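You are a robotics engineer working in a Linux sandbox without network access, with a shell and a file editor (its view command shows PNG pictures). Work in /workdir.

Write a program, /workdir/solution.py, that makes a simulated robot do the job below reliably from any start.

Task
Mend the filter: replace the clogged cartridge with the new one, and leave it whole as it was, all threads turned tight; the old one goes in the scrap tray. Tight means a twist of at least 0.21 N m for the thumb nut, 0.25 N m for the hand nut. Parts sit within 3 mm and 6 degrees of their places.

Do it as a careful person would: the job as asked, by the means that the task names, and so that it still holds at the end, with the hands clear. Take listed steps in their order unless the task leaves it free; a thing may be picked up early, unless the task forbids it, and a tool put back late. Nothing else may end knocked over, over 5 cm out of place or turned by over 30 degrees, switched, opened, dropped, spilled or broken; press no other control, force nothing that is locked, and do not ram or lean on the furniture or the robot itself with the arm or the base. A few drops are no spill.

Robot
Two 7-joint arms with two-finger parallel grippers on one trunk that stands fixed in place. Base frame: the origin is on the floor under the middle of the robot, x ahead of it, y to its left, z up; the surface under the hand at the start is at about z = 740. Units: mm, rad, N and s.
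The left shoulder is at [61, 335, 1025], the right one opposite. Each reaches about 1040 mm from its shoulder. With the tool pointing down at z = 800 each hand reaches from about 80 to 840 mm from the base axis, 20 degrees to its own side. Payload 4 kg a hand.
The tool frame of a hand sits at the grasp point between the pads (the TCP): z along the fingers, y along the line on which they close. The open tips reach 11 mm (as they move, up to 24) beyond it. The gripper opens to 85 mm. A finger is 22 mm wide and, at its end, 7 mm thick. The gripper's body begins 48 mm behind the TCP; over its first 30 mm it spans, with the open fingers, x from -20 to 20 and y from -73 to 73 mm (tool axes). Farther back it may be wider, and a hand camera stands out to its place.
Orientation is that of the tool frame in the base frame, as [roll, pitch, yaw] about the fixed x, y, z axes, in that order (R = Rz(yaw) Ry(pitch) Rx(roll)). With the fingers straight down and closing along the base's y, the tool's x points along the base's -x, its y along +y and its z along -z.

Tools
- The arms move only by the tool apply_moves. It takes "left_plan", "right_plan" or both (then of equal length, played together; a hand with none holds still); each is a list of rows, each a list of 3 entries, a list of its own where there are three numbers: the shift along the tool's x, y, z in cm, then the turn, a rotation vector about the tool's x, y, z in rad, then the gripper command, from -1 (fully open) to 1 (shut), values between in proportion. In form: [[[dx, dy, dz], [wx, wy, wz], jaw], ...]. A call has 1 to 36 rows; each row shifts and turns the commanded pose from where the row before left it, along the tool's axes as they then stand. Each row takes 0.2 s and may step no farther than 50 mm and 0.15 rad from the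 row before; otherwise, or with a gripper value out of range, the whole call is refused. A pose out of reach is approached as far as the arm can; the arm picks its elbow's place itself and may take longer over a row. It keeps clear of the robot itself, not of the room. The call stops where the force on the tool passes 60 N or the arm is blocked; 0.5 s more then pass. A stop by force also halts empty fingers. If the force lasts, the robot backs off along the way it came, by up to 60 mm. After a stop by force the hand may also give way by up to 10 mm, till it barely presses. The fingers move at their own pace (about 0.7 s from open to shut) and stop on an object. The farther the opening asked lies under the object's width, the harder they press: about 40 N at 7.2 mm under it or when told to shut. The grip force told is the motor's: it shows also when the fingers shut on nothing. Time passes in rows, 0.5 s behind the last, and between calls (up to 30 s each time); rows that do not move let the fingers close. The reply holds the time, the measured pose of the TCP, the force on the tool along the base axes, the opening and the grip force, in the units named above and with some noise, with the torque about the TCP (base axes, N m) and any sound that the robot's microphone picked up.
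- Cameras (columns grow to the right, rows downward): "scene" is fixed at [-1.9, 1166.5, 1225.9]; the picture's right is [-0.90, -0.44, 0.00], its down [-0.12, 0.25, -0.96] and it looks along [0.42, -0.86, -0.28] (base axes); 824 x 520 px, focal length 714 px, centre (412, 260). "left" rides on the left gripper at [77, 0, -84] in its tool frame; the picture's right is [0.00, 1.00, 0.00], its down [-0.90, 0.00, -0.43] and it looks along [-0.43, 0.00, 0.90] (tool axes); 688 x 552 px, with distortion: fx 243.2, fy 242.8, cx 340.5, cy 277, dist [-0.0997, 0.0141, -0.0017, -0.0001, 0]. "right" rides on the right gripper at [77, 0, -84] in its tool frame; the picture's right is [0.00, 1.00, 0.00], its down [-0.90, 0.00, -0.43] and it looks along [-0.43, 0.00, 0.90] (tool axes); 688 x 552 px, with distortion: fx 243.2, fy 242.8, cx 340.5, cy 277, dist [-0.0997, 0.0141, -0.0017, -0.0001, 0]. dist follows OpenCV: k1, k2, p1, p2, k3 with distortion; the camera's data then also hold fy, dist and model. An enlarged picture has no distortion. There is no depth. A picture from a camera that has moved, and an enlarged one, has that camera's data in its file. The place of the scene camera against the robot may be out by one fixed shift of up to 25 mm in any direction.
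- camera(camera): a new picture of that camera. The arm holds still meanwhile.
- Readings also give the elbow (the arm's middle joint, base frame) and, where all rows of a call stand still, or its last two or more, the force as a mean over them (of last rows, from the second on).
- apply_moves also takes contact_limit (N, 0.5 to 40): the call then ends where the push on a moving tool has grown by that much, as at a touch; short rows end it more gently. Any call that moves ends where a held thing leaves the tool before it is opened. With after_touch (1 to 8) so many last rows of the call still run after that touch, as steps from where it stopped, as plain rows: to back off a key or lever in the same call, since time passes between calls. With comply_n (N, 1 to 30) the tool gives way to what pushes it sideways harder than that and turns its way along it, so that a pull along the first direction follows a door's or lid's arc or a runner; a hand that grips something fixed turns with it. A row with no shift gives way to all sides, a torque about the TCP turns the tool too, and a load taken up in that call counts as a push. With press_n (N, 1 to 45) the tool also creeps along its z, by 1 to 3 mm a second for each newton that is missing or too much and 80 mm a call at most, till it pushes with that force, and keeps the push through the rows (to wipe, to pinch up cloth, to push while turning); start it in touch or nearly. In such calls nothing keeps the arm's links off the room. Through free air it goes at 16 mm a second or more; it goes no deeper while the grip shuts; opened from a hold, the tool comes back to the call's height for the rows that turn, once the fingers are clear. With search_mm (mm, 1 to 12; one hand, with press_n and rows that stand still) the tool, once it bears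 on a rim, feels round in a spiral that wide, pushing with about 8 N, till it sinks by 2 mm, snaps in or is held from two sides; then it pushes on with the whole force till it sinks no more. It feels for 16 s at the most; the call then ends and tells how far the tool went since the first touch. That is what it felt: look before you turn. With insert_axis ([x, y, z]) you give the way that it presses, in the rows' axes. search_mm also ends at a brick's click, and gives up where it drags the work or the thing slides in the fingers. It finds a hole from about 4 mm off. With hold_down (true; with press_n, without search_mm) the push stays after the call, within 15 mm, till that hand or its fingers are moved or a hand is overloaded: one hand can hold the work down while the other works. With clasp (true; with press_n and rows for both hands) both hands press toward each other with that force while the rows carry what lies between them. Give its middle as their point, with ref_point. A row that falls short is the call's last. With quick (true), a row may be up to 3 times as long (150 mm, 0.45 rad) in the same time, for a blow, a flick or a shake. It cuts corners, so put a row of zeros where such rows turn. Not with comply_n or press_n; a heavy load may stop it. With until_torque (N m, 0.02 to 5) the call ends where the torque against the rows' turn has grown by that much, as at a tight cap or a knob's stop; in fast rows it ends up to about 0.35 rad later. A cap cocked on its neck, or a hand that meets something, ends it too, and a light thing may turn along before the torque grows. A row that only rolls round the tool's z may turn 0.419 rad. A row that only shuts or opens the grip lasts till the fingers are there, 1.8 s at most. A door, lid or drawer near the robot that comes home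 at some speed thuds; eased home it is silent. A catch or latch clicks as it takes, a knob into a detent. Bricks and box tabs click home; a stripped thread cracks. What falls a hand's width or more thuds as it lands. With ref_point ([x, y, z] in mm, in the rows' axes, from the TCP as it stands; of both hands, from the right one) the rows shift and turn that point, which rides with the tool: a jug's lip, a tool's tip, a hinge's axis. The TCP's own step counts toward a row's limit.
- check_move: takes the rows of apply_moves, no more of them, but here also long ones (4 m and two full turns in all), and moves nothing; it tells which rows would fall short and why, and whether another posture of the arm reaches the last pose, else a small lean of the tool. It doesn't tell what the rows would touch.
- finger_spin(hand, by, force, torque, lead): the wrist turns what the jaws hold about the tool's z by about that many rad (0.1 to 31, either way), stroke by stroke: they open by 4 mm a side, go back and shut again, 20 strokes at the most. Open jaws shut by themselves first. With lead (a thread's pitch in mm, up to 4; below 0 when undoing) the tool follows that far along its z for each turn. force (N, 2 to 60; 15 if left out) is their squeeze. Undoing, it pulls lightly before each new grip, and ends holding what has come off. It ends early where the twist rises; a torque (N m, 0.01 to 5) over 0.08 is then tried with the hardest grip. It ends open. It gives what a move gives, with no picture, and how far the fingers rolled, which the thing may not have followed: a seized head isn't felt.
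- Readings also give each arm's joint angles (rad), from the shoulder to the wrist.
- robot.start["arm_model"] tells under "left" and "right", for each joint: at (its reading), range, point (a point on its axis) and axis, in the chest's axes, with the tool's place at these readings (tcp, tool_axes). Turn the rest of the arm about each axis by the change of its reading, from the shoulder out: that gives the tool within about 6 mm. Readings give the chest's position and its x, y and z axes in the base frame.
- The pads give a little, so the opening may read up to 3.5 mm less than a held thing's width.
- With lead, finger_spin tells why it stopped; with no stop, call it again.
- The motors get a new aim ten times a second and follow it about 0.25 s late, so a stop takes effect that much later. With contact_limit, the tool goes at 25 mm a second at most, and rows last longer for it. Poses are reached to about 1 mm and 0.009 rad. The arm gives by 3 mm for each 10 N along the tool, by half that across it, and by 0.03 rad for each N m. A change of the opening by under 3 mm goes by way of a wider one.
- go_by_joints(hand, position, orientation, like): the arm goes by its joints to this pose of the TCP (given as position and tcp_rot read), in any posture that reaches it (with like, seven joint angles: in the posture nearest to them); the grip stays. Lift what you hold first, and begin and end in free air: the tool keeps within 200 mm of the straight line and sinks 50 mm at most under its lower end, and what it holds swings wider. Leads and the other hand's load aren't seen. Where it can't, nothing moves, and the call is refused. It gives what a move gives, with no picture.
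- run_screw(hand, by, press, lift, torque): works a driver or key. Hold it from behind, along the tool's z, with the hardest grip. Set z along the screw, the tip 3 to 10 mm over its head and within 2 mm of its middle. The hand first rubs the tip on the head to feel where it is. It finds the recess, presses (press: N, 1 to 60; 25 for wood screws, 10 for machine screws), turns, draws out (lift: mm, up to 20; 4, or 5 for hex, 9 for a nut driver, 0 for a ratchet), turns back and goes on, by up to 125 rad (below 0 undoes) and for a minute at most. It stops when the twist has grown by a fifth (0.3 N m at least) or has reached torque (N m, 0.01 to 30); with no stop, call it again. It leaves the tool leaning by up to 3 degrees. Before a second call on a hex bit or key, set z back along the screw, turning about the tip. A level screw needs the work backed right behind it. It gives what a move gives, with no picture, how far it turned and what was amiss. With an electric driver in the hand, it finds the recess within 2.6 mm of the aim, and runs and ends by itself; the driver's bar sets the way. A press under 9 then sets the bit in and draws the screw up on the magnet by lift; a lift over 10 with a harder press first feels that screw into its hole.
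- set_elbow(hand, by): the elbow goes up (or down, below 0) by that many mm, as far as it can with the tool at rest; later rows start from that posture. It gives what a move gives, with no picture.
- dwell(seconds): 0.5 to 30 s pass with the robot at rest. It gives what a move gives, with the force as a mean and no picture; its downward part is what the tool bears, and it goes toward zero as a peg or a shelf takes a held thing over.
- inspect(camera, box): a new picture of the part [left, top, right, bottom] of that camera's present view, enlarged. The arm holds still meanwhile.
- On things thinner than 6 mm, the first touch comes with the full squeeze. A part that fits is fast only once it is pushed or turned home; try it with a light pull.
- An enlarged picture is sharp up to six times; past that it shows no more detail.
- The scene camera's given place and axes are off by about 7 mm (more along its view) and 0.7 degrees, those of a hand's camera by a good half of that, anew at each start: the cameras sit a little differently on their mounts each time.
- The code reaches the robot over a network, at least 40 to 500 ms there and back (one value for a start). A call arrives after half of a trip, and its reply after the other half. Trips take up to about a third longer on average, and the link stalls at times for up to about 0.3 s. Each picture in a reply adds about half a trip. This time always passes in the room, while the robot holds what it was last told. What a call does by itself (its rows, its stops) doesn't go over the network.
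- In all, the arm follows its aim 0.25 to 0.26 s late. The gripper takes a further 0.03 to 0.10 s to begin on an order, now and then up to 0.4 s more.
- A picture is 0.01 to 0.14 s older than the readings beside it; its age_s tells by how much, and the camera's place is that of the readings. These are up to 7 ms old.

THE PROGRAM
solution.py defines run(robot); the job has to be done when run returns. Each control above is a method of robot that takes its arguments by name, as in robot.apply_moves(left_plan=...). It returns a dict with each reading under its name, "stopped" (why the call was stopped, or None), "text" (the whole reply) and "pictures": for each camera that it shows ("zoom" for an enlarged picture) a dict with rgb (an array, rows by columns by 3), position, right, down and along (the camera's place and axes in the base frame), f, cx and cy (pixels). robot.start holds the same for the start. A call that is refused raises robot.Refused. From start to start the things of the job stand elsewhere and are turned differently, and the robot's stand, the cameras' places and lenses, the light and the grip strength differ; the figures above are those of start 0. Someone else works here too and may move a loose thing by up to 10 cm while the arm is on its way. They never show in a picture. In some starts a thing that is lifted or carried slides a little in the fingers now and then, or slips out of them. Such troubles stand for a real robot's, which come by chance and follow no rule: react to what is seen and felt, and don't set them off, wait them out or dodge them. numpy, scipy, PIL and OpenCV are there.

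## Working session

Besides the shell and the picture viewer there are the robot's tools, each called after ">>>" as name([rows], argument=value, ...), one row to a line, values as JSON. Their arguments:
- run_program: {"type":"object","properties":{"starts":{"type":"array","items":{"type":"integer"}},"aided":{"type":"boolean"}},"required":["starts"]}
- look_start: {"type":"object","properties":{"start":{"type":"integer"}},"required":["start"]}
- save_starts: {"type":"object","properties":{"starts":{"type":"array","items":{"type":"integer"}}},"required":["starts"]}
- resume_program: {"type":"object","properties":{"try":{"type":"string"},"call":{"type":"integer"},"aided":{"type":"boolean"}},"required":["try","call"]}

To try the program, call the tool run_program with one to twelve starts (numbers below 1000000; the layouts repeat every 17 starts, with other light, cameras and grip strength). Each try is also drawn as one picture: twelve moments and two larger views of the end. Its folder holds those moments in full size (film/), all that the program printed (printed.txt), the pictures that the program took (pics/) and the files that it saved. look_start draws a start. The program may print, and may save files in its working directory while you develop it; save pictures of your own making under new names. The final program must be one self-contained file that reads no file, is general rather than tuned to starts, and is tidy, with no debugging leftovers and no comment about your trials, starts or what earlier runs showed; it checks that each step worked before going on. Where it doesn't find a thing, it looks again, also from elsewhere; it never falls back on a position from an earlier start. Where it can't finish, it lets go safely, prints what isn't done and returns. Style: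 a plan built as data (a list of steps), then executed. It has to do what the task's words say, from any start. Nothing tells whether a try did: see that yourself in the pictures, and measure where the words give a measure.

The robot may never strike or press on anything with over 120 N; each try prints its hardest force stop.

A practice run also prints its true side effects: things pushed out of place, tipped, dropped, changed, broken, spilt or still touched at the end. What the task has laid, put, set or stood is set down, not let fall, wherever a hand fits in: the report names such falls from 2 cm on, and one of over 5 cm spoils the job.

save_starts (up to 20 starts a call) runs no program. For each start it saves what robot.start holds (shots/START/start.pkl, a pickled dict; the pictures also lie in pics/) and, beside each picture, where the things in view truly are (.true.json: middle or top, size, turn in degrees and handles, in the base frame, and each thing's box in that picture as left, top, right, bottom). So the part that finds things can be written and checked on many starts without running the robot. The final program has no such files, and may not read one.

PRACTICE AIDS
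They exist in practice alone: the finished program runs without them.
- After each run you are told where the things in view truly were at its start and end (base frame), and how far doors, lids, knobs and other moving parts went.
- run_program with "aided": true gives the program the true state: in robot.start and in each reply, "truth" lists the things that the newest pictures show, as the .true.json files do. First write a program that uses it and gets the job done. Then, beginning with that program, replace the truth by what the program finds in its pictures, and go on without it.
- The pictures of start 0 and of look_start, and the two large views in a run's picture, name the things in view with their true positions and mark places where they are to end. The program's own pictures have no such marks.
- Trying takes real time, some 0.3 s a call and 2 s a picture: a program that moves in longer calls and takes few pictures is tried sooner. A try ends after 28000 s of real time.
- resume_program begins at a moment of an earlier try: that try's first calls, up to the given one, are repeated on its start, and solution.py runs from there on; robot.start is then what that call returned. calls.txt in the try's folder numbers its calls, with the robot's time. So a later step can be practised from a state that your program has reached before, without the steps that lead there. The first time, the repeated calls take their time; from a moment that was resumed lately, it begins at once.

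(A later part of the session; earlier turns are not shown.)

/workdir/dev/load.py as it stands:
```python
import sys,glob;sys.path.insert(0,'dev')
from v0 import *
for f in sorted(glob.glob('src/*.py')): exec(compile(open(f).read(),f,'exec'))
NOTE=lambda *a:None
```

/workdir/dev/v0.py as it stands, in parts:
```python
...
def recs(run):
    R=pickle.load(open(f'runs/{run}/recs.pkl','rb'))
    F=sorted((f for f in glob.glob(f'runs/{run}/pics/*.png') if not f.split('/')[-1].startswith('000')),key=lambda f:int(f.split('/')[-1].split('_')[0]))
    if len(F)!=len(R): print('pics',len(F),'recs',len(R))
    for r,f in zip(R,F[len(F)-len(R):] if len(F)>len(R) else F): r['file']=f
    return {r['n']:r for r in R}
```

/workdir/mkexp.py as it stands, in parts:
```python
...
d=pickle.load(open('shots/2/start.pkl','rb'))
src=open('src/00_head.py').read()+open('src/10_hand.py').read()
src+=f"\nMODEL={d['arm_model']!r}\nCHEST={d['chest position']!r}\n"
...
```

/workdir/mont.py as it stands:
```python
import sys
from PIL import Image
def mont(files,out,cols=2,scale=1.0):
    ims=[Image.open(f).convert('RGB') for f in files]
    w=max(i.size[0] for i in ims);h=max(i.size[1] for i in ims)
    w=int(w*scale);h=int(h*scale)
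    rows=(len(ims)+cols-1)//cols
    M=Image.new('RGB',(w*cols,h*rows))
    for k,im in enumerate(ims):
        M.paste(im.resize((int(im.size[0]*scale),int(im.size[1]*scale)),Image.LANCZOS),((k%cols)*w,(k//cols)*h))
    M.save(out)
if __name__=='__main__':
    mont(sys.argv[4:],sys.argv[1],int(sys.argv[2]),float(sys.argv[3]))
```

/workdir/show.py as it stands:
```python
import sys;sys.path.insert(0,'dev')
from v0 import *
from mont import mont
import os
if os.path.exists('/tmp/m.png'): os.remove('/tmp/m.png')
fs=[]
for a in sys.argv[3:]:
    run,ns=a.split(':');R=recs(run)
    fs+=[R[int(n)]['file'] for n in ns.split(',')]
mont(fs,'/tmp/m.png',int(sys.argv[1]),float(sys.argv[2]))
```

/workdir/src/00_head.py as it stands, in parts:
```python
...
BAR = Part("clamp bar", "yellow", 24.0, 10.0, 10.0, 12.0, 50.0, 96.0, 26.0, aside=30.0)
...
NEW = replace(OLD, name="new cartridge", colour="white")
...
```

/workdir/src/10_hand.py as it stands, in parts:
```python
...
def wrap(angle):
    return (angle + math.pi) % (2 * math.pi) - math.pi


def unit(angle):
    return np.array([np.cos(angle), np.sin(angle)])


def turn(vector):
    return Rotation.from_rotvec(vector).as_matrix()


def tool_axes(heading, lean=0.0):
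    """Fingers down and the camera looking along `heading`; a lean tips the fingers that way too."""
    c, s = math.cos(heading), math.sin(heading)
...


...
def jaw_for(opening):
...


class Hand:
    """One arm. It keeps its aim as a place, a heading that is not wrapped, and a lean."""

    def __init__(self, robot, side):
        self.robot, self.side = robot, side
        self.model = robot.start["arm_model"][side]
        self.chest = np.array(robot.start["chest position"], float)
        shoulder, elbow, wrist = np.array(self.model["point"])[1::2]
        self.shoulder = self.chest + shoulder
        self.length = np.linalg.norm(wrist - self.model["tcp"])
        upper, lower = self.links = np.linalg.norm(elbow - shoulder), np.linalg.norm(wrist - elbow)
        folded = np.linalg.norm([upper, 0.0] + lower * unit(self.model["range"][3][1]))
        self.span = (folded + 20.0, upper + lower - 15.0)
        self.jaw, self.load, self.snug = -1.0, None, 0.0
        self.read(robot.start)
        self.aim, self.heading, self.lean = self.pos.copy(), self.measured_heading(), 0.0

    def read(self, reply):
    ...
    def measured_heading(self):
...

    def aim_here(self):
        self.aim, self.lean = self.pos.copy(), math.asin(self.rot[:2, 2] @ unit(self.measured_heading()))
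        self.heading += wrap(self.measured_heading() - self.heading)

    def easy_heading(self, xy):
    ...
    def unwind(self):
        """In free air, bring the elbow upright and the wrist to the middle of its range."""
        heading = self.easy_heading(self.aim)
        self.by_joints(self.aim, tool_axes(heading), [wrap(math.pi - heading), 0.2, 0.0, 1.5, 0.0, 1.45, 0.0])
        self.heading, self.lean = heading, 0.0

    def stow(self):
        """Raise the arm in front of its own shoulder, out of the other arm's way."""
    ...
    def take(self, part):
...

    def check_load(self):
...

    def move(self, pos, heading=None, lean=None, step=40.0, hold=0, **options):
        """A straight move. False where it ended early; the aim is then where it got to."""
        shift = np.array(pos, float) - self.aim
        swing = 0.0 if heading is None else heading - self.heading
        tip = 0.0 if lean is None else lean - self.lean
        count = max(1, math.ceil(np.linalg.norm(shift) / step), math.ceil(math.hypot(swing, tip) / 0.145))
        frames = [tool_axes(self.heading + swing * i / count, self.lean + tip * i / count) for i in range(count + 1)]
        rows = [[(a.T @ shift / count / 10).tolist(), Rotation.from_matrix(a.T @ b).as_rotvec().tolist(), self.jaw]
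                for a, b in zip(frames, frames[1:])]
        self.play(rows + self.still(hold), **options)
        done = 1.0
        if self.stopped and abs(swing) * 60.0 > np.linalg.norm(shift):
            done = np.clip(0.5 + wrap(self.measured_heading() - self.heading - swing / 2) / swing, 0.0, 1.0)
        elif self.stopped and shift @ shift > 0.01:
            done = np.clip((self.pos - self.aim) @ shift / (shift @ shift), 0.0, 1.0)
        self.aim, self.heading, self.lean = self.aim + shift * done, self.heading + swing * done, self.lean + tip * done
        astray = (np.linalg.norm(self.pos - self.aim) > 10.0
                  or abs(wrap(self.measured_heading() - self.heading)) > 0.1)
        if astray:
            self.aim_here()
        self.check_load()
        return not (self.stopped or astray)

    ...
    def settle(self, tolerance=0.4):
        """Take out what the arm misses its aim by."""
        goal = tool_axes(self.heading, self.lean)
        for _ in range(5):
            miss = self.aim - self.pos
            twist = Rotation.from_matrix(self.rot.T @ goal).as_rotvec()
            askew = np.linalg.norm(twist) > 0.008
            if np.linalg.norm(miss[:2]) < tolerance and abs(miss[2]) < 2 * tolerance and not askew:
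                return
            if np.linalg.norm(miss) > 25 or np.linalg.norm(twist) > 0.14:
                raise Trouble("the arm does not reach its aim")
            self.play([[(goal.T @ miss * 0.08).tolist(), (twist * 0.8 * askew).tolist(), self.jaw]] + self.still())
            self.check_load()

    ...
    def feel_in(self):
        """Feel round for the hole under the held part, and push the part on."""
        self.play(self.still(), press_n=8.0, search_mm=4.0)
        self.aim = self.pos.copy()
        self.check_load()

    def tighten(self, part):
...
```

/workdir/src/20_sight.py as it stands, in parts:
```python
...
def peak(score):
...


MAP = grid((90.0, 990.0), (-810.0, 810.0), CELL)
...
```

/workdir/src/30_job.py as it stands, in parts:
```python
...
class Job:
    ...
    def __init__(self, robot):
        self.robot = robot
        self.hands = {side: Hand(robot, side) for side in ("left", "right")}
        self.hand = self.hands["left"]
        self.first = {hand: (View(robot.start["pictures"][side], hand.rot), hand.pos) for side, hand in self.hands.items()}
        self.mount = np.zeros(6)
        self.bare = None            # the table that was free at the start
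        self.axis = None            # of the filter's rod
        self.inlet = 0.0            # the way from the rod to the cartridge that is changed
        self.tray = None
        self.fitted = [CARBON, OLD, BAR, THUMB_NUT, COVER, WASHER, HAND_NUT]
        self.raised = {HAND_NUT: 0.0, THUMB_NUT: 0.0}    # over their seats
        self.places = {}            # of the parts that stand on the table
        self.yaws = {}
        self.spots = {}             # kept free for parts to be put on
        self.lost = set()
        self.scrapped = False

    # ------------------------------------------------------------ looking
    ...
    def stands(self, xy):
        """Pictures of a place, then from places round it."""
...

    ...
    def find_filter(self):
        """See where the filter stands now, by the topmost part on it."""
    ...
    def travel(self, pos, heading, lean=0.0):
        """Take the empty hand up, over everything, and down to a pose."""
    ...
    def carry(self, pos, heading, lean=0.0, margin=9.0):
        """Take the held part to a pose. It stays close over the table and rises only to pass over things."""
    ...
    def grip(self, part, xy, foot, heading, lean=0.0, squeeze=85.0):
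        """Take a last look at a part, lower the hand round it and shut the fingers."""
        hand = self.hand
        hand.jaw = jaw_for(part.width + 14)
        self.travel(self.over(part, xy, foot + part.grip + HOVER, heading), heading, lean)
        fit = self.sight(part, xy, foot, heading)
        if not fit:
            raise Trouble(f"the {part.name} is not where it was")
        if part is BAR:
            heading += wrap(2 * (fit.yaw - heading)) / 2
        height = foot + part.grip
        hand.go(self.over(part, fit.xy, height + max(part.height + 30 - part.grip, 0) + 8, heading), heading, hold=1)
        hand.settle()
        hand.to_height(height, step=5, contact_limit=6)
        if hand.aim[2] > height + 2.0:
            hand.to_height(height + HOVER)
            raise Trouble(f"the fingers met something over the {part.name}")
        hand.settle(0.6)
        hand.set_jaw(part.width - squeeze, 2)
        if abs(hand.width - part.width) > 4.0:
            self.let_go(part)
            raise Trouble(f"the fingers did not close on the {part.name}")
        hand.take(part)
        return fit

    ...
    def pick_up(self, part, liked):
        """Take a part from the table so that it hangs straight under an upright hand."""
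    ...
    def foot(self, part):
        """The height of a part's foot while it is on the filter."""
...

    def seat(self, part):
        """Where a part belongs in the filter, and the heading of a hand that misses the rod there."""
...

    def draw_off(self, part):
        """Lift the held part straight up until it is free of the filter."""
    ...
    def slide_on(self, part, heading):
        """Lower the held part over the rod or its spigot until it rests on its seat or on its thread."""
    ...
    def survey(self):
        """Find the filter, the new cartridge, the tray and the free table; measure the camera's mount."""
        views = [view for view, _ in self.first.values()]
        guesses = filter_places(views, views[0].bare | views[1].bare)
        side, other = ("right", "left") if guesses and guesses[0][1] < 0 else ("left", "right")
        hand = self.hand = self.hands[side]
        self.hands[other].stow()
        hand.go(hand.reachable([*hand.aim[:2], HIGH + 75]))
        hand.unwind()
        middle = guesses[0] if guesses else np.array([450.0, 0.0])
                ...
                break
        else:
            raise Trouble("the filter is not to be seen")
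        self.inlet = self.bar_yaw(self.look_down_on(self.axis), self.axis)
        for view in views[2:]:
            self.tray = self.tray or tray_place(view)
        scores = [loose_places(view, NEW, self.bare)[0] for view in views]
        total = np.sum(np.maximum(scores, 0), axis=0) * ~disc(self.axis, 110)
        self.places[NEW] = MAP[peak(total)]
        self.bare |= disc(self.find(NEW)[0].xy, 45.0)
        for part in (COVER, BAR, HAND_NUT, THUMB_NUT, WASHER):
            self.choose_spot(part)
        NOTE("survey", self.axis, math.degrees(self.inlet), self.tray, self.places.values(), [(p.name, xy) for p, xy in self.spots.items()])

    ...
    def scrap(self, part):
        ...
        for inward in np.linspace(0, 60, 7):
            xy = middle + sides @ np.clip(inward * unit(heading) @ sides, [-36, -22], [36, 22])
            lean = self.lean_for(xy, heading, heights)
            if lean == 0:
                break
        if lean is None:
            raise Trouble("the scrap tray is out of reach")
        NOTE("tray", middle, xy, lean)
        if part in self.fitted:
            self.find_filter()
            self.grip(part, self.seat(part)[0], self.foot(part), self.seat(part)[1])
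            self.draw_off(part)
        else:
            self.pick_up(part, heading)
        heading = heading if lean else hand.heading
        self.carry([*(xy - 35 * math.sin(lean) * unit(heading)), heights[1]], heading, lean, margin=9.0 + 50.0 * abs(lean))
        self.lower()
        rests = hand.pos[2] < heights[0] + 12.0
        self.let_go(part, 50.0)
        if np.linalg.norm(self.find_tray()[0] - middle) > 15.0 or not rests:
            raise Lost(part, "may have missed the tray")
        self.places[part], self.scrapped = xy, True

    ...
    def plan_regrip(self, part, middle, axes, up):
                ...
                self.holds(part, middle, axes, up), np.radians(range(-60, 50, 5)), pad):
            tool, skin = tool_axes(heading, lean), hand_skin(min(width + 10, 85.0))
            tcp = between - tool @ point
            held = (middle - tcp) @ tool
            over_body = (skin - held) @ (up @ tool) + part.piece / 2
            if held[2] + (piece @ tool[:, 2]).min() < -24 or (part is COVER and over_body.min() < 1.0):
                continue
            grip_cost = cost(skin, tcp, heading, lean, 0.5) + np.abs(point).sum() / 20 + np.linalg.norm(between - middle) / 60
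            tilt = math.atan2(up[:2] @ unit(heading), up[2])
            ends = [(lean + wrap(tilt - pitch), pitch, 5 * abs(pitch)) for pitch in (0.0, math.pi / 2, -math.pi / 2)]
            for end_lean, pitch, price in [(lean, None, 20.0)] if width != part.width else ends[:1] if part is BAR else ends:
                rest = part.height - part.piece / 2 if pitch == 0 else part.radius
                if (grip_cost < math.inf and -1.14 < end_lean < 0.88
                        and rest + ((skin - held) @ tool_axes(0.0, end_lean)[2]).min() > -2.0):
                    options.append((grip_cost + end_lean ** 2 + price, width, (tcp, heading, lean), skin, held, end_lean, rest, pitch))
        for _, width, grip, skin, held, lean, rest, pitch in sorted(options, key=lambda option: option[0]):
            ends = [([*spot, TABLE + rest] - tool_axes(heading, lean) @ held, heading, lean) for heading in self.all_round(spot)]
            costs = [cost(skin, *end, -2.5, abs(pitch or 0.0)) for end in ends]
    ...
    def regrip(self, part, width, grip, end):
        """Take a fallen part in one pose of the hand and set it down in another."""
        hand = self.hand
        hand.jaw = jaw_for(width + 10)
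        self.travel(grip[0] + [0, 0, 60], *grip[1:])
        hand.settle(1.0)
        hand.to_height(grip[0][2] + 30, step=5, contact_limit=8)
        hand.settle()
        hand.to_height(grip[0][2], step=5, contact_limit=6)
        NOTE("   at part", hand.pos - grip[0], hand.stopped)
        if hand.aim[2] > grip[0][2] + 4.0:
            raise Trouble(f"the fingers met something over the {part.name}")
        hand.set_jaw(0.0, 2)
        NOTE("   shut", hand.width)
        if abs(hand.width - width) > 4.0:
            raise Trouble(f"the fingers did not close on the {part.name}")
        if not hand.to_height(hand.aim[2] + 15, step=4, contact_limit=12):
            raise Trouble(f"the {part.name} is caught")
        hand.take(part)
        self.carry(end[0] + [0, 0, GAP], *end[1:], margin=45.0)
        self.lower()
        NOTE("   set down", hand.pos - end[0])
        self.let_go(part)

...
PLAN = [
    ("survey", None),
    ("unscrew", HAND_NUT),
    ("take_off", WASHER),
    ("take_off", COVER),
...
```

```bash
cd /workdir && grep -h -B3 "felt in" runs/01[79]*/log.txt runs/020*/log.txt | grep "lower\|hold\|felt" | cut -c1-120; grep -h "lower sealing washer 8\|lower sealing washer 9\|hold sealing" runs/017*/log.txt runs/020*/log.txt | cut -c1-90
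```

```text
[1254/627] hold hand nut [-1.45 -0.6 ] (-0.04, np.float64(0.74)) 37.5
[1263/633] lower hand nut 4.8 [-0.3  0.2  0.4] stopped in row 7 (left hand): the force on the tool changed by as much as
[1269/634] felt in 0.3000000000000682 [ 0.14 -0.92] [-0.89 -0.64  6.73] stopped in row 1 (left hand): it sank and bears 
[1099/455] hold sealing washer [ 0.16 -0.17] (-0.19, np.float64(0.93)) 27.9
[1103/457] lower sealing washer 17.7 [-1.   0.5  0.1] stopped in row 6 (left hand): the force on the tool changed by as 
[1107/458] felt in -0.6000000000000227 [ 0.44 -0.22] [-1.32  0.77  4.02] stopped in row 1 (left hand): it sank and bears
[1077/530] hold sealing washer [-1.35  0.88] (-0.21, np.float64(0.97)) 27.3
[1085/536] lower sealing washer 18.8 [-0.5  0.7 -0.4] stopped in row 6 (left hand): the force on the tool changed by as 
[1093/537] felt in -0.39999999999997726 [-0.83  1.37] [-0.97  2.38  6.17] stopped in row 1 (left hand): it sank and bear
[1038/450] hold sealing washer [0.52 0.11] (-0.24, np.float64(1.0)) 28.0
[1047/456] lower sealing washer 18.1 [-0.5  1.1  0.6] stopped in row 7 (left hand): the force on the tool changed by as 
[1050/457] felt in -0.20000000000004547 [-0.49 -0.41] [-0.82  0.78  3.73] stopped in row 1 (left hand): it sank and bear
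[945/482] hold sealing washer [0.09 0.83] (-0.29, np.float64(1.0)) 27.3
[952/488] lower sealing washer 18.2 [-0.2  1.2  1.1] stopped in row 7 (left hand): the force on the tool changed by as m
[957/489] felt in -0.20000000000004547 [-0.07  0.31] [-0.03  1.85  5.34] stopped in row 1 (left hand): it sank and bears
[1097/476] hold sealing washer [-0.46  0.9 ] (-0.26, np.float64(0.96)) 27.4
[1104/480] lower sealing washer 19.1 [-0.8  0.6  0.8] stopped in row 7 (left hand): the force on the tool changed by as 
[1109/481] felt in 0.20000000000004547 [-0.06  0.98] [-1.29  0.1   4.96] stopped in row 1 (left hand): it sank and bears
[950/501] hold sealing washer [ 0.3  -0.24] (-0.18, np.float64(1.0)) 27.9
[957/507] lower sealing washer 17.7 [-0.9  0.5  0.2] stopped in row 7 (left hand): the force on the tool changed by as m
[975/508] felt in -0.5 [-1.22 -0.68] [-0.46  0.7   7.38] None
[1751/904] hold sealing washer [-0.17  0.56] (-0.32, np.float64(0.99)) 27.5
[1760/910] lower sealing washer 910.9 [-0.9  0.5  0. ] stopped in row 6 (left hand): the force on the tool changed by as
[1765/911] felt in -0.20000000000004547 [0.73 1.36] [-1.46  0.83  4.41] stopped in row 1 (left hand): it sank and bears 
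[1101/654] hold new cartridge [-0.75  0.3 ] (-0.49, np.float64(0.79)) 35.6
[1104/657] lower new cartridge 801.3 [ 0.6  0.2 -0.1] stopped in row 2 (left hand): the force on the tool changed by as 
[1122/658] felt in 34.700000000000045 [-0.94  2.52] [-0.2   0.32  7.59] None
[1210/728] hold new cartridge [-0.77  0.21] (-0.53, np.float64(0.76)) 35.6
[1212/730] lower new cartridge 801.0 [0.2 0.6 0.5] stopped in row 2 (left hand): the force on the tool changed by as muc
[1229/731] felt in 34.799999999999955 [-0.44  0.02] [-0.31  0.32  7.55] None
[1319/801] hold new cartridge [1.47 0.2 ] (-0.22, np.float64(0.73)) 34.8
[1323/805] lower new cartridge 800.0 [-0.6  0.2  0.5] stopped in row 2 (left hand): the force on the tool changed by as 
[1341/806] felt in 33.89999999999998 [ 0.86 -0.48] [-0.06  0.51  7.64] None
[1434/878] hold new cartridge [-0.04  0.11] (-0.38, np.float64(0.76)) 35.6
[1435/879] lower new cartridge 801.0 [-0.2  0.4 -0.1] stopped in row 2 (left hand): the force on the tool changed by as 
[1452/880] felt in 34.39999999999998 [-4.34  2.92] [-0.14  0.5   7.6 ] None
[2148/1294] hold sealing washer [2.04 0.27] (0.09, np.float64(0.97)) 27.0
[2155/1300] lower sealing washer 908.9 [ 0.2 -0.3  0.5] stopped in row 7 (left hand): the force on the tool changed by a
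[2159/1301] felt in -1.7999999999999545 [0.06 0.25] [-1.09  1.73  4.84] stopped in row 1 (left hand): it sank and bears 
[2016/1145] hold sealing washer [-0.51  0.62] (-0.31, np.float64(0.97)) 28.2
[2024/1151] lower sealing washer 911.3 [-0.7  1.2  0.5] stopped in row 7 (left hand): the force on the tool changed by a
[2031/1152] felt in -31.0 [-0.72  0.41] [-0.87  1.36  3.31] stopped in row 1 (left hand): it sank and bears again, or is
[2127/1219] hold sealing washer [0.96 0.37] (-0.23, np.float64(0.97)) 27.6
[2130/1220] lower sealing washer 911.4 [-0.1  0.6  0.5] stopped in row 7 (left hand): the force on the tool changed by a
[2137/1221] felt in -31.399999999999977 [-0.    0.27] [-0.11  0.86  3.6 ] stopped in row 1 (left hand): it sank and bear
[2362/1461] hold sealing washer [-1.49  0.47] (-0.36, np.float64(0.99)) 27.7
[2371/1467] lower sealing washer 912.0 [-1.   0.5  0.4] stopped in row 6 (left hand): the force on the tool changed by a
[2390/1468] felt in 1.0 [-0.68  1.29] [0.62 0.95 7.08] None
[1842/1086] hold sealing washer [-0.14 -0.25] (-0.3, np.float64(0.98)) 27.9
[1844/1087] lower sealing washer 911.9 [0.  0.1 0.5] stopped in row 6 (left hand): the force on the tool changed by as m
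[1852/1088] felt in -33.89999999999998 [-0.64  2.17] [-0.92  1.09  4.1 ] stopped in row 1 (left hand): it sank and bears
[1985/1194] hold sealing washer [-0.65 -0.3 ] (-0.32, np.float64(0.99)) 27.6
[1987/1195] lower sealing washer 911.1 [-0.2 -0.5  0.3] stopped in row 7 (left hand): the force on the tool changed by a
[1994/1196] felt in -34.0 [-1.32 -0.21] [-0.42  0.99  3.33] stopped in row 1 (left hand): it sank and bears again, or is
[2069/1259] hold sealing washer [-0.36 -0.02] (-0.35, np.float64(1.0)) 27.7
[2073/1262] lower sealing washer 911.6 [-0.7  0.3  0.8] stopped in row 7 (left hand): the force on the tool changed by a
[2083/1263] felt in -33.39999999999998 [ 1.22 -0.24] [-0.1   0.37  5.28] stopped in row 1 (left hand): it sank and bears
[1028/534] hold new cartridge [-0.04 -0.66] (-0.41, np.float64(0.76)) 35.2
[1037/540] lower new cartridge 777.4 [-1.3  2.4  2.8] stopped in row 7 (left hand): the force on the tool changed by as 
[1041/541] felt in 0.6000000000000227 [-0.07  0.96] [-2.01  2.09  4.93] stopped in row 1 (left hand): it sank and bears 
[2130/1108] hold sealing washer [ 0.95 -0.42] (-0.34, np.float64(0.88)) 27.8
[2139/1114] lower sealing washer 911.1 [-0.4  0.5  0.3] stopped in row 6 (left hand): the force on the tool changed by a
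[2142/1115] felt in 0.20000000000004547 [ 0.07 -0.2 ] [-0.78  0.66  3.51] stopped in row 1 (left hand): it sank and bear
[1038/585] hold new cartridge [ 0.23 -0.43] (-0.41, np.float64(0.7)) 35.6
[1040/586] lower new cartridge 801.3 [-0.5  1.2  0.2] stopped in row 2 (left hand): the force on the tool changed by as 
[1051/587] felt in 0.6000000000000227 [ 0.59 -1.18] [0.52 0.69 5.7 ] stopped in row 1 (left hand): it sank and bears aga
[1494/830] hold filter cover [-0.09  0.61] (0.05, np.float64(0.93)) 44.1
[1504/837] lower filter cover 805.0 [ 1.   3.1 -0.2] stopped in row 5 (left hand): the force on the tool changed by as m
[1507/838] felt in 32.0 [1.78 1.72] [0.97 1.56 3.96] stopped in row 1 (left hand): it sank and bears again, or is held f
[1662/944] hold filter cover [-0.73  0.88] (-0.14, np.float64(0.88)) 43.2
[1667/947] lower filter cover 809.9 [ 0.5  1.6 -1.9] stopped in row 4 (left hand): the force on the tool changed by as m
[1671/948] felt in 32.200000000000045 [1.82 1.05] [1.05 1.44 3.46] stopped in row 1 (left hand): it sank and bears again
[1086/449] hold sealing washer [-0.16 -0.33] (-0.27, np.float64(0.98)) 27.8
[1207/596] hold sealing washer [0.52 0.02] (-0.13, np.float64(0.98)) 27.8
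[1099/455] hold sealing washer [ 0.16 -0.17] (-0.19, np.float64(0.93)) 27.9
[1077/530] hold sealing washer [-1.35  0.88] (-0.21, np.float64(0.97)) 27.3
[1038/450] hold sealing washer [0.52 0.11] (-0.24, np.float64(1.0)) 28.0
[945/482] hold sealing washer [0.09 0.83] (-0.29, np.float64(1.0)) 27.3
[1097/476] hold sealing washer [-0.46  0.9 ] (-0.26, np.float64(0.96)) 27.4
[978/473] hold sealing washer [-0.03  0.4 ] (-0.25, np.float64(1.0)) 27.8
[950/472] hold sealing washer [0.15 0.98] (-0.25, np.float64(0.92)) 27.2
[950/501] hold sealing washer [ 0.3  -0.24] (-0.18, np.float64(1.0)) 27.9
[940/468] hold sealing washer [0.56 0.85] (-0.23, np.float64(0.82)) 27.8
[1751/904] hold sealing washer [-0.17  0.56] (-0.32, np.float64(0.99)) 27.5
[1760/910] lower sealing washer 910.9 [-0.9  0.5  0. ] stopped in row 6 (left hand): the f
[1473/871] hold sealing washer [ 1.12 -0.24] (-0.21, np.float64(0.98)) 27.3
[1478/874] lower sealing washer 892.4 [ 0.4 -0.9  1.6] stopped in row 10 (left hand): the 
[2148/1294] hold sealing washer [2.04 0.27] (0.09, np.float64(0.97)) 27.0
[2155/1300] lower sealing washer 908.9 [ 0.2 -0.3  0.5] stopped in row 7 (left hand): the 
[1825/1006] hold sealing washer [0.58 0.19] (-0.19, np.float64(1.0)) 28.1
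[1828/1007] lower sealing washer 882.7 [ 0.3 -0.7 -0.3] None
[1924/1077] hold sealing washer [-0.09  0.3 ] (-0.34, np.float64(0.98)) 27.9
[1929/1079] lower sealing washer 881.4 [ 0.1  0.2 -0.6] None
[2016/1145] hold sealing washer [-0.51  0.62] (-0.31, np.float64(0.97)) 28.2
[2024/1151] lower sealing washer 911.3 [-0.7  1.2  0.5] stopped in row 7 (left hand): the 
[2127/1219] hold sealing washer [0.96 0.37] (-0.23, np.float64(0.97)) 27.6
[2130/1220] lower sealing washer 911.4 [-0.1  0.6  0.5] stopped in row 7 (left hand): the 
[2221/1284] hold sealing washer [1.21 0.4 ] (-0.25, np.float64(0.96)) 27.4
[2225/1286] lower sealing washer 882.7 [-0.1  0.1  0.2] None
[1493/909] hold sealing washer [ 1.   -0.56] (-0.18, np.float64(0.88)) 28.1
[1497/911] lower sealing washer 892.1 [ 0.  -0.3  0.7] stopped in row 10 (left hand): the 
[2362/1461] hold sealing washer [-1.49  0.47] (-0.36, np.float64(0.99)) 27.7
[2371/1467] lower sealing washer 912.0 [-1.   0.5  0.4] stopped in row 6 (left hand): the 
[1842/1086] hold sealing washer [-0.14 -0.25] (-0.3, np.float64(0.98)) 27.9
[1844/1087] lower sealing washer 911.9 [0.  0.1 0.5] stopped in row 6 (left hand): the for
[1985/1194] hold sealing washer [-0.65 -0.3 ] (-0.32, np.float64(0.99)) 27.6
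[1987/1195] lower sealing washer 911.1 [-0.2 -0.5  0.3] stopped in row 7 (left hand): the 
[2069/1259] hold sealing washer [-0.36 -0.02] (-0.35, np.float64(1.0)) 27.7
[2073/1262] lower sealing washer 911.6 [-0.7  0.3  0.8] stopped in row 7 (left hand): the 
[2163/1328] hold sealing washer [ 0.91 -0.26] (-0.18, np.float64(0.99)) 27.3
[2166/1329] lower sealing washer 883.7 [1.5 0.5 0.7] None
[2247/1396] hold sealing washer [-0.28 -0.34] (-0.33, np.float64(0.99)) 27.1
[2255/1402] lower sealing washer 883.6 [ 0.5 -0.1 -0.3] None
[1519/782] hold sealing washer [3.3  0.92] (0.51, np.float64(0.77)) 26.9
[2130/1108] hold sealing washer [ 0.95 -0.42] (-0.34, np.float64(0.88)) 27.8
[2139/1114] lower sealing washer 911.1 [-0.4  0.5  0.3] stopped in row 6 (left hand): the 
[1184/654] hold sealing washer [-0.33  0.17] (-0.31, np.float64(1.0)) 28.2
[1188/656] lower sealing washer 893.3 [-0.4  0.1  1.6] stopped in row 10 (left hand): the 
[1866/1082] hold sealing washer [0.68 0.15] (-0.24, np.float64(0.91)) 27.7
[1873/1087] lower sealing washer 883.3 [2.1 1.1 0. ] None
[1958/1151] hold sealing washer [-0.44  0.23] (-0.32, np.float64(1.0)) 27.6
[1966/1157] lower sealing washer 883.0 [-0.1 -0.2 -0.7] None
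```

```bash
cd /workdir && grep -n -m1 "fingers met" runs/020_start48/log.txt; grep -v "poses\|tell " runs/020_start48/log.txt | grep -m1 -B16 -A16 "fingers met" | cut -c1-230
```

```text
170:[923/560] TROUBLE the fingers met something over the clamp bar
[840/497]    see clamp bar [364.2 500.8] moved [-0.6  0.1] err [ 0.2 -0.2] swell -0.12 share 1.00
[850/505] carry clamp bar [(20.0, 9), (62.0, 1), (104.0, 1), (146.0, 4), (188.0, 18), (193.0, 17)]
[860/515] DROP clamp bar row 0 of 4 foot 193 from axis 88
[862/516]    heard: thud
[864/517] TROUBLE the clamp bar slipped out of the fingers
[864/517] STEP put_on clamp bar
[872/523]    T clamp bar [324.0, 174.0, 751.0] yaw -30.0 tilt 8
[872/523] caps 295.0 -0.6336734 0.010181176 [ 1.5 -1.5]
[872/524]    see carbon cartridge [338.8  30.6] moved [-5.9 -0.1] err [0.8 0.6] swell 0.12 share 0.96
[872/525]    see new cartridge [316.8  98.8] moved [-3.4  2.7] err [ 0.8 -0.2] swell 0.11 share 1.00
[892/542]    fitted clamp bar [327.78  64.66 841.  ] 766.0 0.25 [319.84  58.03 841.  ] [0. 0. 1.]
[904/551]    fitted clamp bar [324. 177. 750.] 740.0 0.87 [325.15 174.23 750.17] [-0.01  0.18  0.98]
[904/551] TRACKED clamp bar [325.15 174.23 750.17] up [-0.01  0.18  0.98] err [ 1.15  0.23 -0.83] tilt 8 from axis 109
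[904/551]    found clamp bar [325.15 174.23 750.17] [0. 0. 1.]
[911/554]    regrip 24.0 [359.06 155.02 773.28] [150.46  35.  ] [397.22 519.67 768.1 ] [208.62  35.  ] [0. 0. 1.]
[923/560]    at part [ 0.54  0.18 16.22] stopped in row 5 (left hand): the force on the tool changed by as much as w
[923/560] TROUBLE the fingers met something over the clamp bar
[923/560] STEP put_on clamp bar
[931/566] caps 295.0 -0.6355961 0.011377593 [ 1.5 -1.5]
[931/567]    see carbon cartridge [339.   30.6] moved [-5.5  0. ] err [1.  0.6] swell 0.15 share 0.96
[931/568]    see new cartridge [317.   98.8] moved [-2.6  3. ] err [ 1.  -0.2] swell 0.11 share 1.00
[953/587]    fitted clamp bar [324. 177. 750.] 740.0 0.89 [325.3  174.31 750.09] [-0.05  0.13  0.99]
[953/587] TRACKED clamp bar [325.3  174.31 750.09] up [-0.05  0.13  0.99] err [ 1.3   0.31 -0.91] tilt 8 from axis 109
[953/587]    found clamp bar [325.3  174.31 750.09] [0. 0. 1.]
[963/590]    regrip 24.0 [359.04 154.86 773.55] [150.05  35.  ] [397.18 519.66 768.46] [208.62  35.  ] [0. 0. 1.]
[979/599]    at part [ 0.46  1.64 10.35] stopped in row 6 (left hand): the force on the tool changed by as much as w
[979/599] TROUBLE the fingers met something over the clamp bar
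[979/599] STEP put_on clamp bar
[987/605] caps 295.0 -0.64110106 0.011560533 [ 1.5 -1.5]
[987/606]    see carbon cartridge [339.2  30.7] moved [-5.6  0.1] err [1.2 0.7] swell 0.12 share 0.96
[987/607]    see new cartridge [317.2  98.9] moved [-2.7  3.2] err [ 1.2 -0.1] swell 0.12 share 0.99
[1009/626]    fitted clamp bar [324. 177. 750.] 740.0 0.89 [325.14 174.26 750.55] [-0.07  0.09  0.99]
[1009/626] TRACKED clamp bar [325.14 174.26 750.55] up [-0.07  0.09  0.99] err [ 1.14  0.26 -0.45] tilt 8 from axis 109
```

```bash
cd /workdir && python3 -c "
exec(open('dev/load.py').read())
R=recs('020_start48');print([(n,R[n]['file'].split('/')[-1]) for n in sorted(R) if 540<n<600])"; ls runs/020_start48/pics | awk -F_ '$1>600 && $1<720' | head -40 | tr '\n' ' '; ls runs/020_start48/film; python3 show.py 3 0.7 020_start48:523,545,548,551
```

```text
[(542, '592_zoom.png'), (545, '595_zoom.png'), (548, '598_zoom.png'), (551, '601_zoom.png'), (554, '605_left.png'), (566, '617_left.png'), (567, '618_zoom.png'), (568, '619_zoom.png'), (572, '623_left.png'), (575, '626_left.png'), (578, '629_left.png'), (581, '632_zoom.png'), (584, '635_zoom.png'), (587, '638_zoom.png'), (590, '642_left.png')]
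601_zoom.json 601_zoom.png 605_left.json 605_left.png 617_left.json 617_left.png 618_zoom.json 618_zoom.png 619_zoom.json 619_zoom.png 623_left.json 623_left.png 626_left.json 626_left.png 629_left.json 629_left.png 632_zoom.json 632_zoom.png 635_zoom.json 635_zoom.png 638_zoom.json 638_zoom.png 642_left.json 642_left.png 657_left.json 657_left.png 658_zoom.json 658_zoom.png 659_zoom.json 659_zoom.png 663_left.json 663_left.png 666_left.json 666_left.png 669_left.json 669_left.png 672_zoom.json 672_zoom.png 675_zoom.json 675_zoom.png 00_0s.png
01_59s.png
02_100s.png
03_172s.png
04_247s.png
05_390s.png
06_560s.png
07_817s.png
08_961s.png
09_1189s.png
10_1397s.png
11_1691s.png
```

View /tmp/m.png

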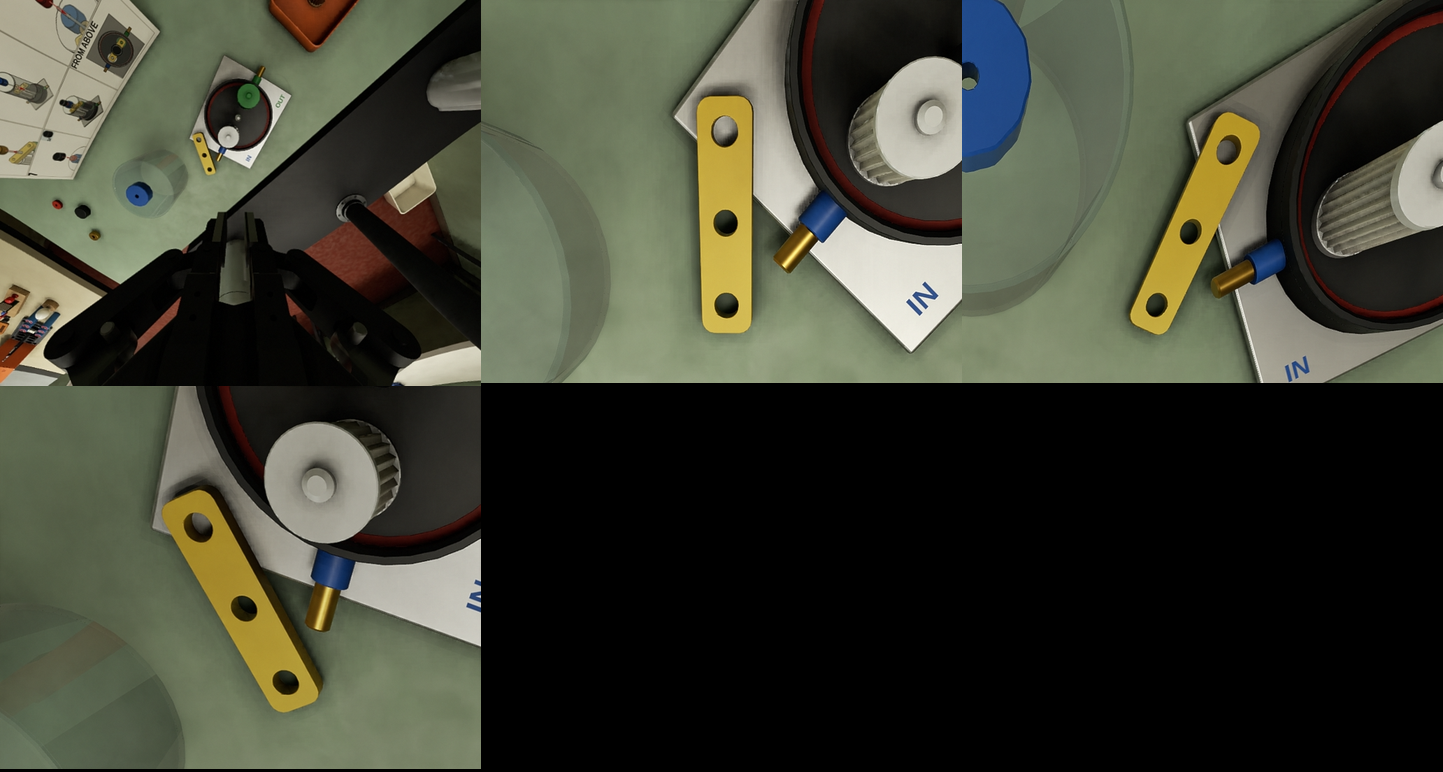

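```bash
cd /workdir && grep -B4 "bar has slid" runs/020_start49/log.txt | cut -c1-160; grep -h "hold clamp" runs/020*/log.txt runs/017*/log.txt | cut -c1-100
```

```text
[1250/754] carry clamp bar [(20.0, 9), (146.0, 4), (188.0, 24), (193.0, 13)]
[1263/763]    T held clamp bar [ 28.8   0.2 -23.4] tilt 176 foot -5.4
[1263/763]    see clamp bar [414.4  19.4] moved [ 3.8 -8.7] err [ 3.4 -7.6] swell -0.43 share 0.76
[1263/763] hold clamp bar [-9.47  0.8 ] (-0.43, np.float64(0.76)) 24.0
[1263/763] TROUBLE the clamp bar has slid in the fingers
--
[1365/834] carry clamp bar [(20.0, 6), (62.0, 3), (104.0, 1), (146.0, 4), (188.0, 23), (193.0, 13)]
[1378/847]    T held clamp bar [ 30.8   0.1 -24.3] tilt 174 foot -8.3
[1378/847]    see clamp bar [414.7  16.3] moved [  5.3 -10.1] err [  5.7 -10.7] swell -0.55 share 0.68
[1378/847] hold clamp bar [-11.4    0.09] (-0.55, np.float64(0.68)) 24.0
[1378/847] TROUBLE the clamp bar has slid in the fingers
[1103/567] hold clamp bar [-0.74 -0.17] (-0.37, np.float64(0.76)) 23.9
[1050/631] hold clamp bar [-0.09  0.23] (-0.11, np.float64(0.88)) 24.2
[1591/988] hold clamp bar [-1.37 -0.04] (-0.27, np.float64(0.84)) 24.1
[1484/847] hold clamp bar [0.19 0.36] (-0.11, np.float64(0.87)) 24.2
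[1263/763] hold clamp bar [-9.47  0.8 ] (-0.43, np.float64(0.76)) 24.0
[1378/847] hold clamp bar [-11.4    0.09] (-0.55, np.float64(0.68)) 24.0
[1494/931] hold clamp bar [-0.09  0.29] (-0.13, np.float64(0.97)) 24.1
[1315/810] hold clamp bar [-1.76 -0.08] (-0.31, np.float64(0.79)) 24.1
[1561/974] hold clamp bar [-1.51  0.14] (-0.25, np.float64(0.79)) 23.9
[1188/634] hold clamp bar [ 1.13 -0.97] (-0.16, np.float64(0.88)) 24.0
[1775/949] hold clamp bar [ 0.55 -0.14] (-0.12, np.float64(0.79)) 24.0
[892/511] hold clamp bar [-1.31 -0.58] (-0.13, np.float64(0.79)) 24.2
[1251/729] hold clamp bar [-0.32 -0.92] (-0.19, np.float64(0.84)) 23.9
[766/320] hold clamp bar [-1.77 -0.7 ] (-0.31, np.float64(0.87)) 23.8
[749/354] hold clamp bar [-1.18 -0.26] (-0.17, np.float64(0.8)) 24.1
[775/327] hold clamp bar [2.37 0.24] (0.01, np.float64(0.88)) 24.0
[781/395] hold clamp bar [-1.27  0.99] (-0.7, np.float64(0.75)) 23.8
[726/320] hold clamp bar [0.39 0.33] (-0.23, np.float64(0.79)) 24.2
[667/347] hold clamp bar [0.59 0.16] (-0.15, np.float64(0.88)) 23.9
[782/345] hold clamp bar [ 0.59 -0.48] (-0.13, np.float64(0.83)) 24.0
[694/342] hold clamp bar [0.43 0.07] (-0.08, np.float64(0.93)) 23.8
[686/352] hold clamp bar [ 0.1  -0.38] (-0.04, np.float64(0.91)) 23.8
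[664/357] hold clamp bar [0.92 0.38] (0.03, np.float64(0.86)) 24.8
[672/344] hold clamp bar [ 0.48 -0.  ] (-0.18, np.float64(0.83)) 23.8
```

```bash
cd /workdir && cp -r src /tmp/src_before_ctx6 && python3 - <<'E'
def sub(p,a,b):
    s=open(p).read(); assert s.count(a)==1,(p,a,s.count(a)); open(p,'w').write(s.replace(a,b))
H='src/10_hand.py';J='src/30_job.py'
sub(H,'''"""One arm. It keeps its aim as a place, a heading that is not wrapped, and a lean."""''','''"""One arm. It keeps its aim as a place, a heading that is not wrapped, and a lean.

    Where the robot has tipped the tool out of that aim, `askew` holds by how much, and the next move takes it out.
    """''')
sub(H,'''        self.aim, self.heading, self.lean = self.pos.copy(), self.measured_heading(), 0.0
''','''        self.heading, self.lean = self.measured_heading(), 0.0
        self.aim_here()
''')
sub(H,'''    def aim_here(self):
        self.aim, self.lean = self.pos.copy(), math.asin(self.rot[:2, 2] @ unit(self.measured_heading()))
        self.heading += wrap(self.measured_heading() - self.heading)
''','''    def miss_turn(self):
        """The turn from the aim to how the tool stands."""
        return Rotation.from_matrix(tool_axes(self.heading, self.lean).T @ self.rot).as_rotvec()

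    def aim_here(self):
        self.heading += wrap(self.measured_heading() - self.heading)
        self.aim, self.askew = self.pos.copy(), self.miss_turn()
''')
sub(H,'''        self.heading, self.lean = heading, 0.0

''','''        self.heading, self.lean, self.askew = heading, 0.0, np.zeros(3)

''')
sub(H,'''        count = max(1, math.ceil(np.linalg.norm(shift) / step), math.ceil(math.hypot(swing, tip) / 0.145))
        frames = [tool_axes(self.heading + swing * i / count, self.lean + tip * i / count) for i in range(count + 1)]
''','''        angle = math.hypot(swing, tip) + np.linalg.norm(self.askew)
        count = max(1, math.ceil(np.linalg.norm(shift) / step), math.ceil(angle / 0.145))
        frames = [tool_axes(self.heading + swing * share, self.lean + tip * share) @ turn(self.askew * (1 - share))
                  for share in np.linspace(0, 1, count + 1)]
''')
sub(H,'''self.lean + tip * done
''','''self.lean + tip * done
        self.askew = self.askew * (1 - done)
''')
sub(H,'''        goal = tool_axes(self.heading, self.lean)
        for _ in range(5):
            miss = self.aim - self.pos
            twist = Rotation.from_matrix(self.rot.T @ goal).as_rotvec()
''','''        goal, self.askew = tool_axes(self.heading, self.lean), np.zeros(3)
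        for _ in range(5):
            miss, twist = self.aim - self.pos, -self.miss_turn()
''')
sub(H,'''        self.aim = self.pos.copy()
        self.check_load()
''','''        self.aim_here()
        self.check_load()
''')
E
grep -n "aim_here\|\.lean" src/*.py
```

```text
src/10_hand.py:57:        self.heading, self.lean = self.measured_heading(), 0.0
src/10_hand.py:58:        self.aim_here()
src/10_hand.py:75:        return Rotation.from_matrix(tool_axes(self.heading, self.lean).T @ self.rot).as_rotvec()
src/10_hand.py:77:    def aim_here(self):
src/10_hand.py:119:        self.heading, self.lean, self.askew = heading, 0.0, np.zeros(3)
src/10_hand.py:151:        tip = 0.0 if lean is None else lean - self.lean
src/10_hand.py:154:        frames = [tool_axes(self.heading + swing * share, self.lean + tip * share) @ turn(self.askew * (1 - share))
src/10_hand.py:164:        self.aim, self.heading, self.lean = self.aim + shift * done, self.heading + swing * done, self.lean + tip * done
src/10_hand.py:169:            self.aim_here()
src/10_hand.py:183:        goal, self.askew = tool_axes(self.heading, self.lean), np.zeros(3)
src/10_hand.py:201:        self.aim_here()
src/10_hand.py:209:        self.aim_here()
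src/30_job.py:180:        if np.linalg.norm(pos[:2] - hand.aim[:2]) > 15 or math.hypot(heading - hand.heading, lean - hand.lean) > 0.1:
src/30_job.py:182:                hand.go(hand.reachable([*hand.aim[:2], level], hand.heading, hand.lean))
src/30_job.py:201:        poses = np.linspace([*hand.aim[:2], hand.heading, hand.lean], [*pos[:2], heading, lean], 50)
src/30_job.py:238:            lean = self.lean_for(tcp, heading, [TABLE + part.grip, TABLE + part.grip + HOVER])
src/30_job.py:337:        self.carry(self.over(part, spot, TABLE + part.grip + GAP, heading), heading, self.hand.lean)
src/30_job.py:541:            lean = self.lean_for(xy, heading, heights)
src/30_job.py:618:        hand.go(hand.reachable([*hand.aim[:2], max(hand.aim[2], HIGH)], hand.heading, hand.lean))
```

```bash
cd /workdir && cat > dev/ed.py <<'E'
def sub(p,a,b):
    s=open(p).read(); assert s.count(a)==1,(p,a,s.count(a)); open(p,'w').write(s.replace(a,b))
D='src/00_head.py';H='src/10_hand.py';S='src/20_sight.py';F='src/22_fallen.py';J='src/30_job.py'
E
python3 - <<'E'
exec(open('dev/ed.py').read())
sub(J,'''        """Find the filter, the new cartridge, the tray and the free table; measure the camera's mount."""''','''        """Find the filter, the tray and the free table; measure the camera's mount."""''')
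sub(J,'''        self.places[NEW] = MAP[peak(total)]
        self.bare |= disc''','''        self.places[NEW] = MAP[peak(total)]

    def lay_out(self):
        """Make sure of the new cartridge, and choose where the other parts are to stand meanwhile."""
        self.bare |= disc''')
sub(J,'''    ("survey", None),
''','''    ("survey", None),
    ("lay_out", None),
''')
sub(J,'''        if part in self.fitted:
            return
        hand = self.hand
        if part in (BAR, NEW):
            self.find_filter()
        heading = self.seat(part)[1]
        self.pick_up(part, heading)
        self.slide_on(part, heading if part in (BAR, NEW) else hand.heading)
''','''        """Set a part on the filter. One that fell into its place is lifted and seated anew."""
        if part in (BAR, NEW):
            self.find_filter()
        xy, heading = self.seat(part)
        if part in self.fitted:
            self.grip(part, xy, self.foot(part), heading)
            self.draw_off(part)
        else:
            self.pick_up(part, heading)
        self.slide_on(part, heading if part in (BAR, NEW) else self.hand.heading)
''')
sub(J,'''        self.lost = set()
''','''        self.lost = set()
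        self.balked = []            # poses of the hand in which a fallen part could not be taken
''')
sub(J,'''            tilt = math.atan2(up[:2] @ unit(heading), up[2])
''','''            grip_cost += sum(10.0 * np.exp(-np.linalg.norm(tcp - at) / 25 - 2 * math.hypot(heading - way, lean - tip))
                             for at, way, tip in self.balked)
            tilt = math.atan2(up[:2] @ unit(heading), up[2])
''')
sub(J,'''        hand.jaw = jaw_for(width + 10)
        self.travel(grip[0] + [0, 0, 60], *grip[1:])
''','''        hand.jaw = jaw_for(width + 10)
        self.balked.append(grip)
        self.travel(grip[0] + [0, 0, 60], *grip[1:])
''')
sub(J,'''        hand.take(part)
        self.carry(end[0]''','''        self.balked.clear()
        hand.take(part)
        self.carry(end[0]''')
E
grep -n "scrapped" src/*.py
```

```text
src/30_job.py:25:        self.scrapped = False
src/30_job.py:536:        if self.scrapped:
src/30_job.py:564:        self.places[part], self.scrapped = xy, True
src/30_job.py:784:                self.places[part], self.scrapped = near, True
```

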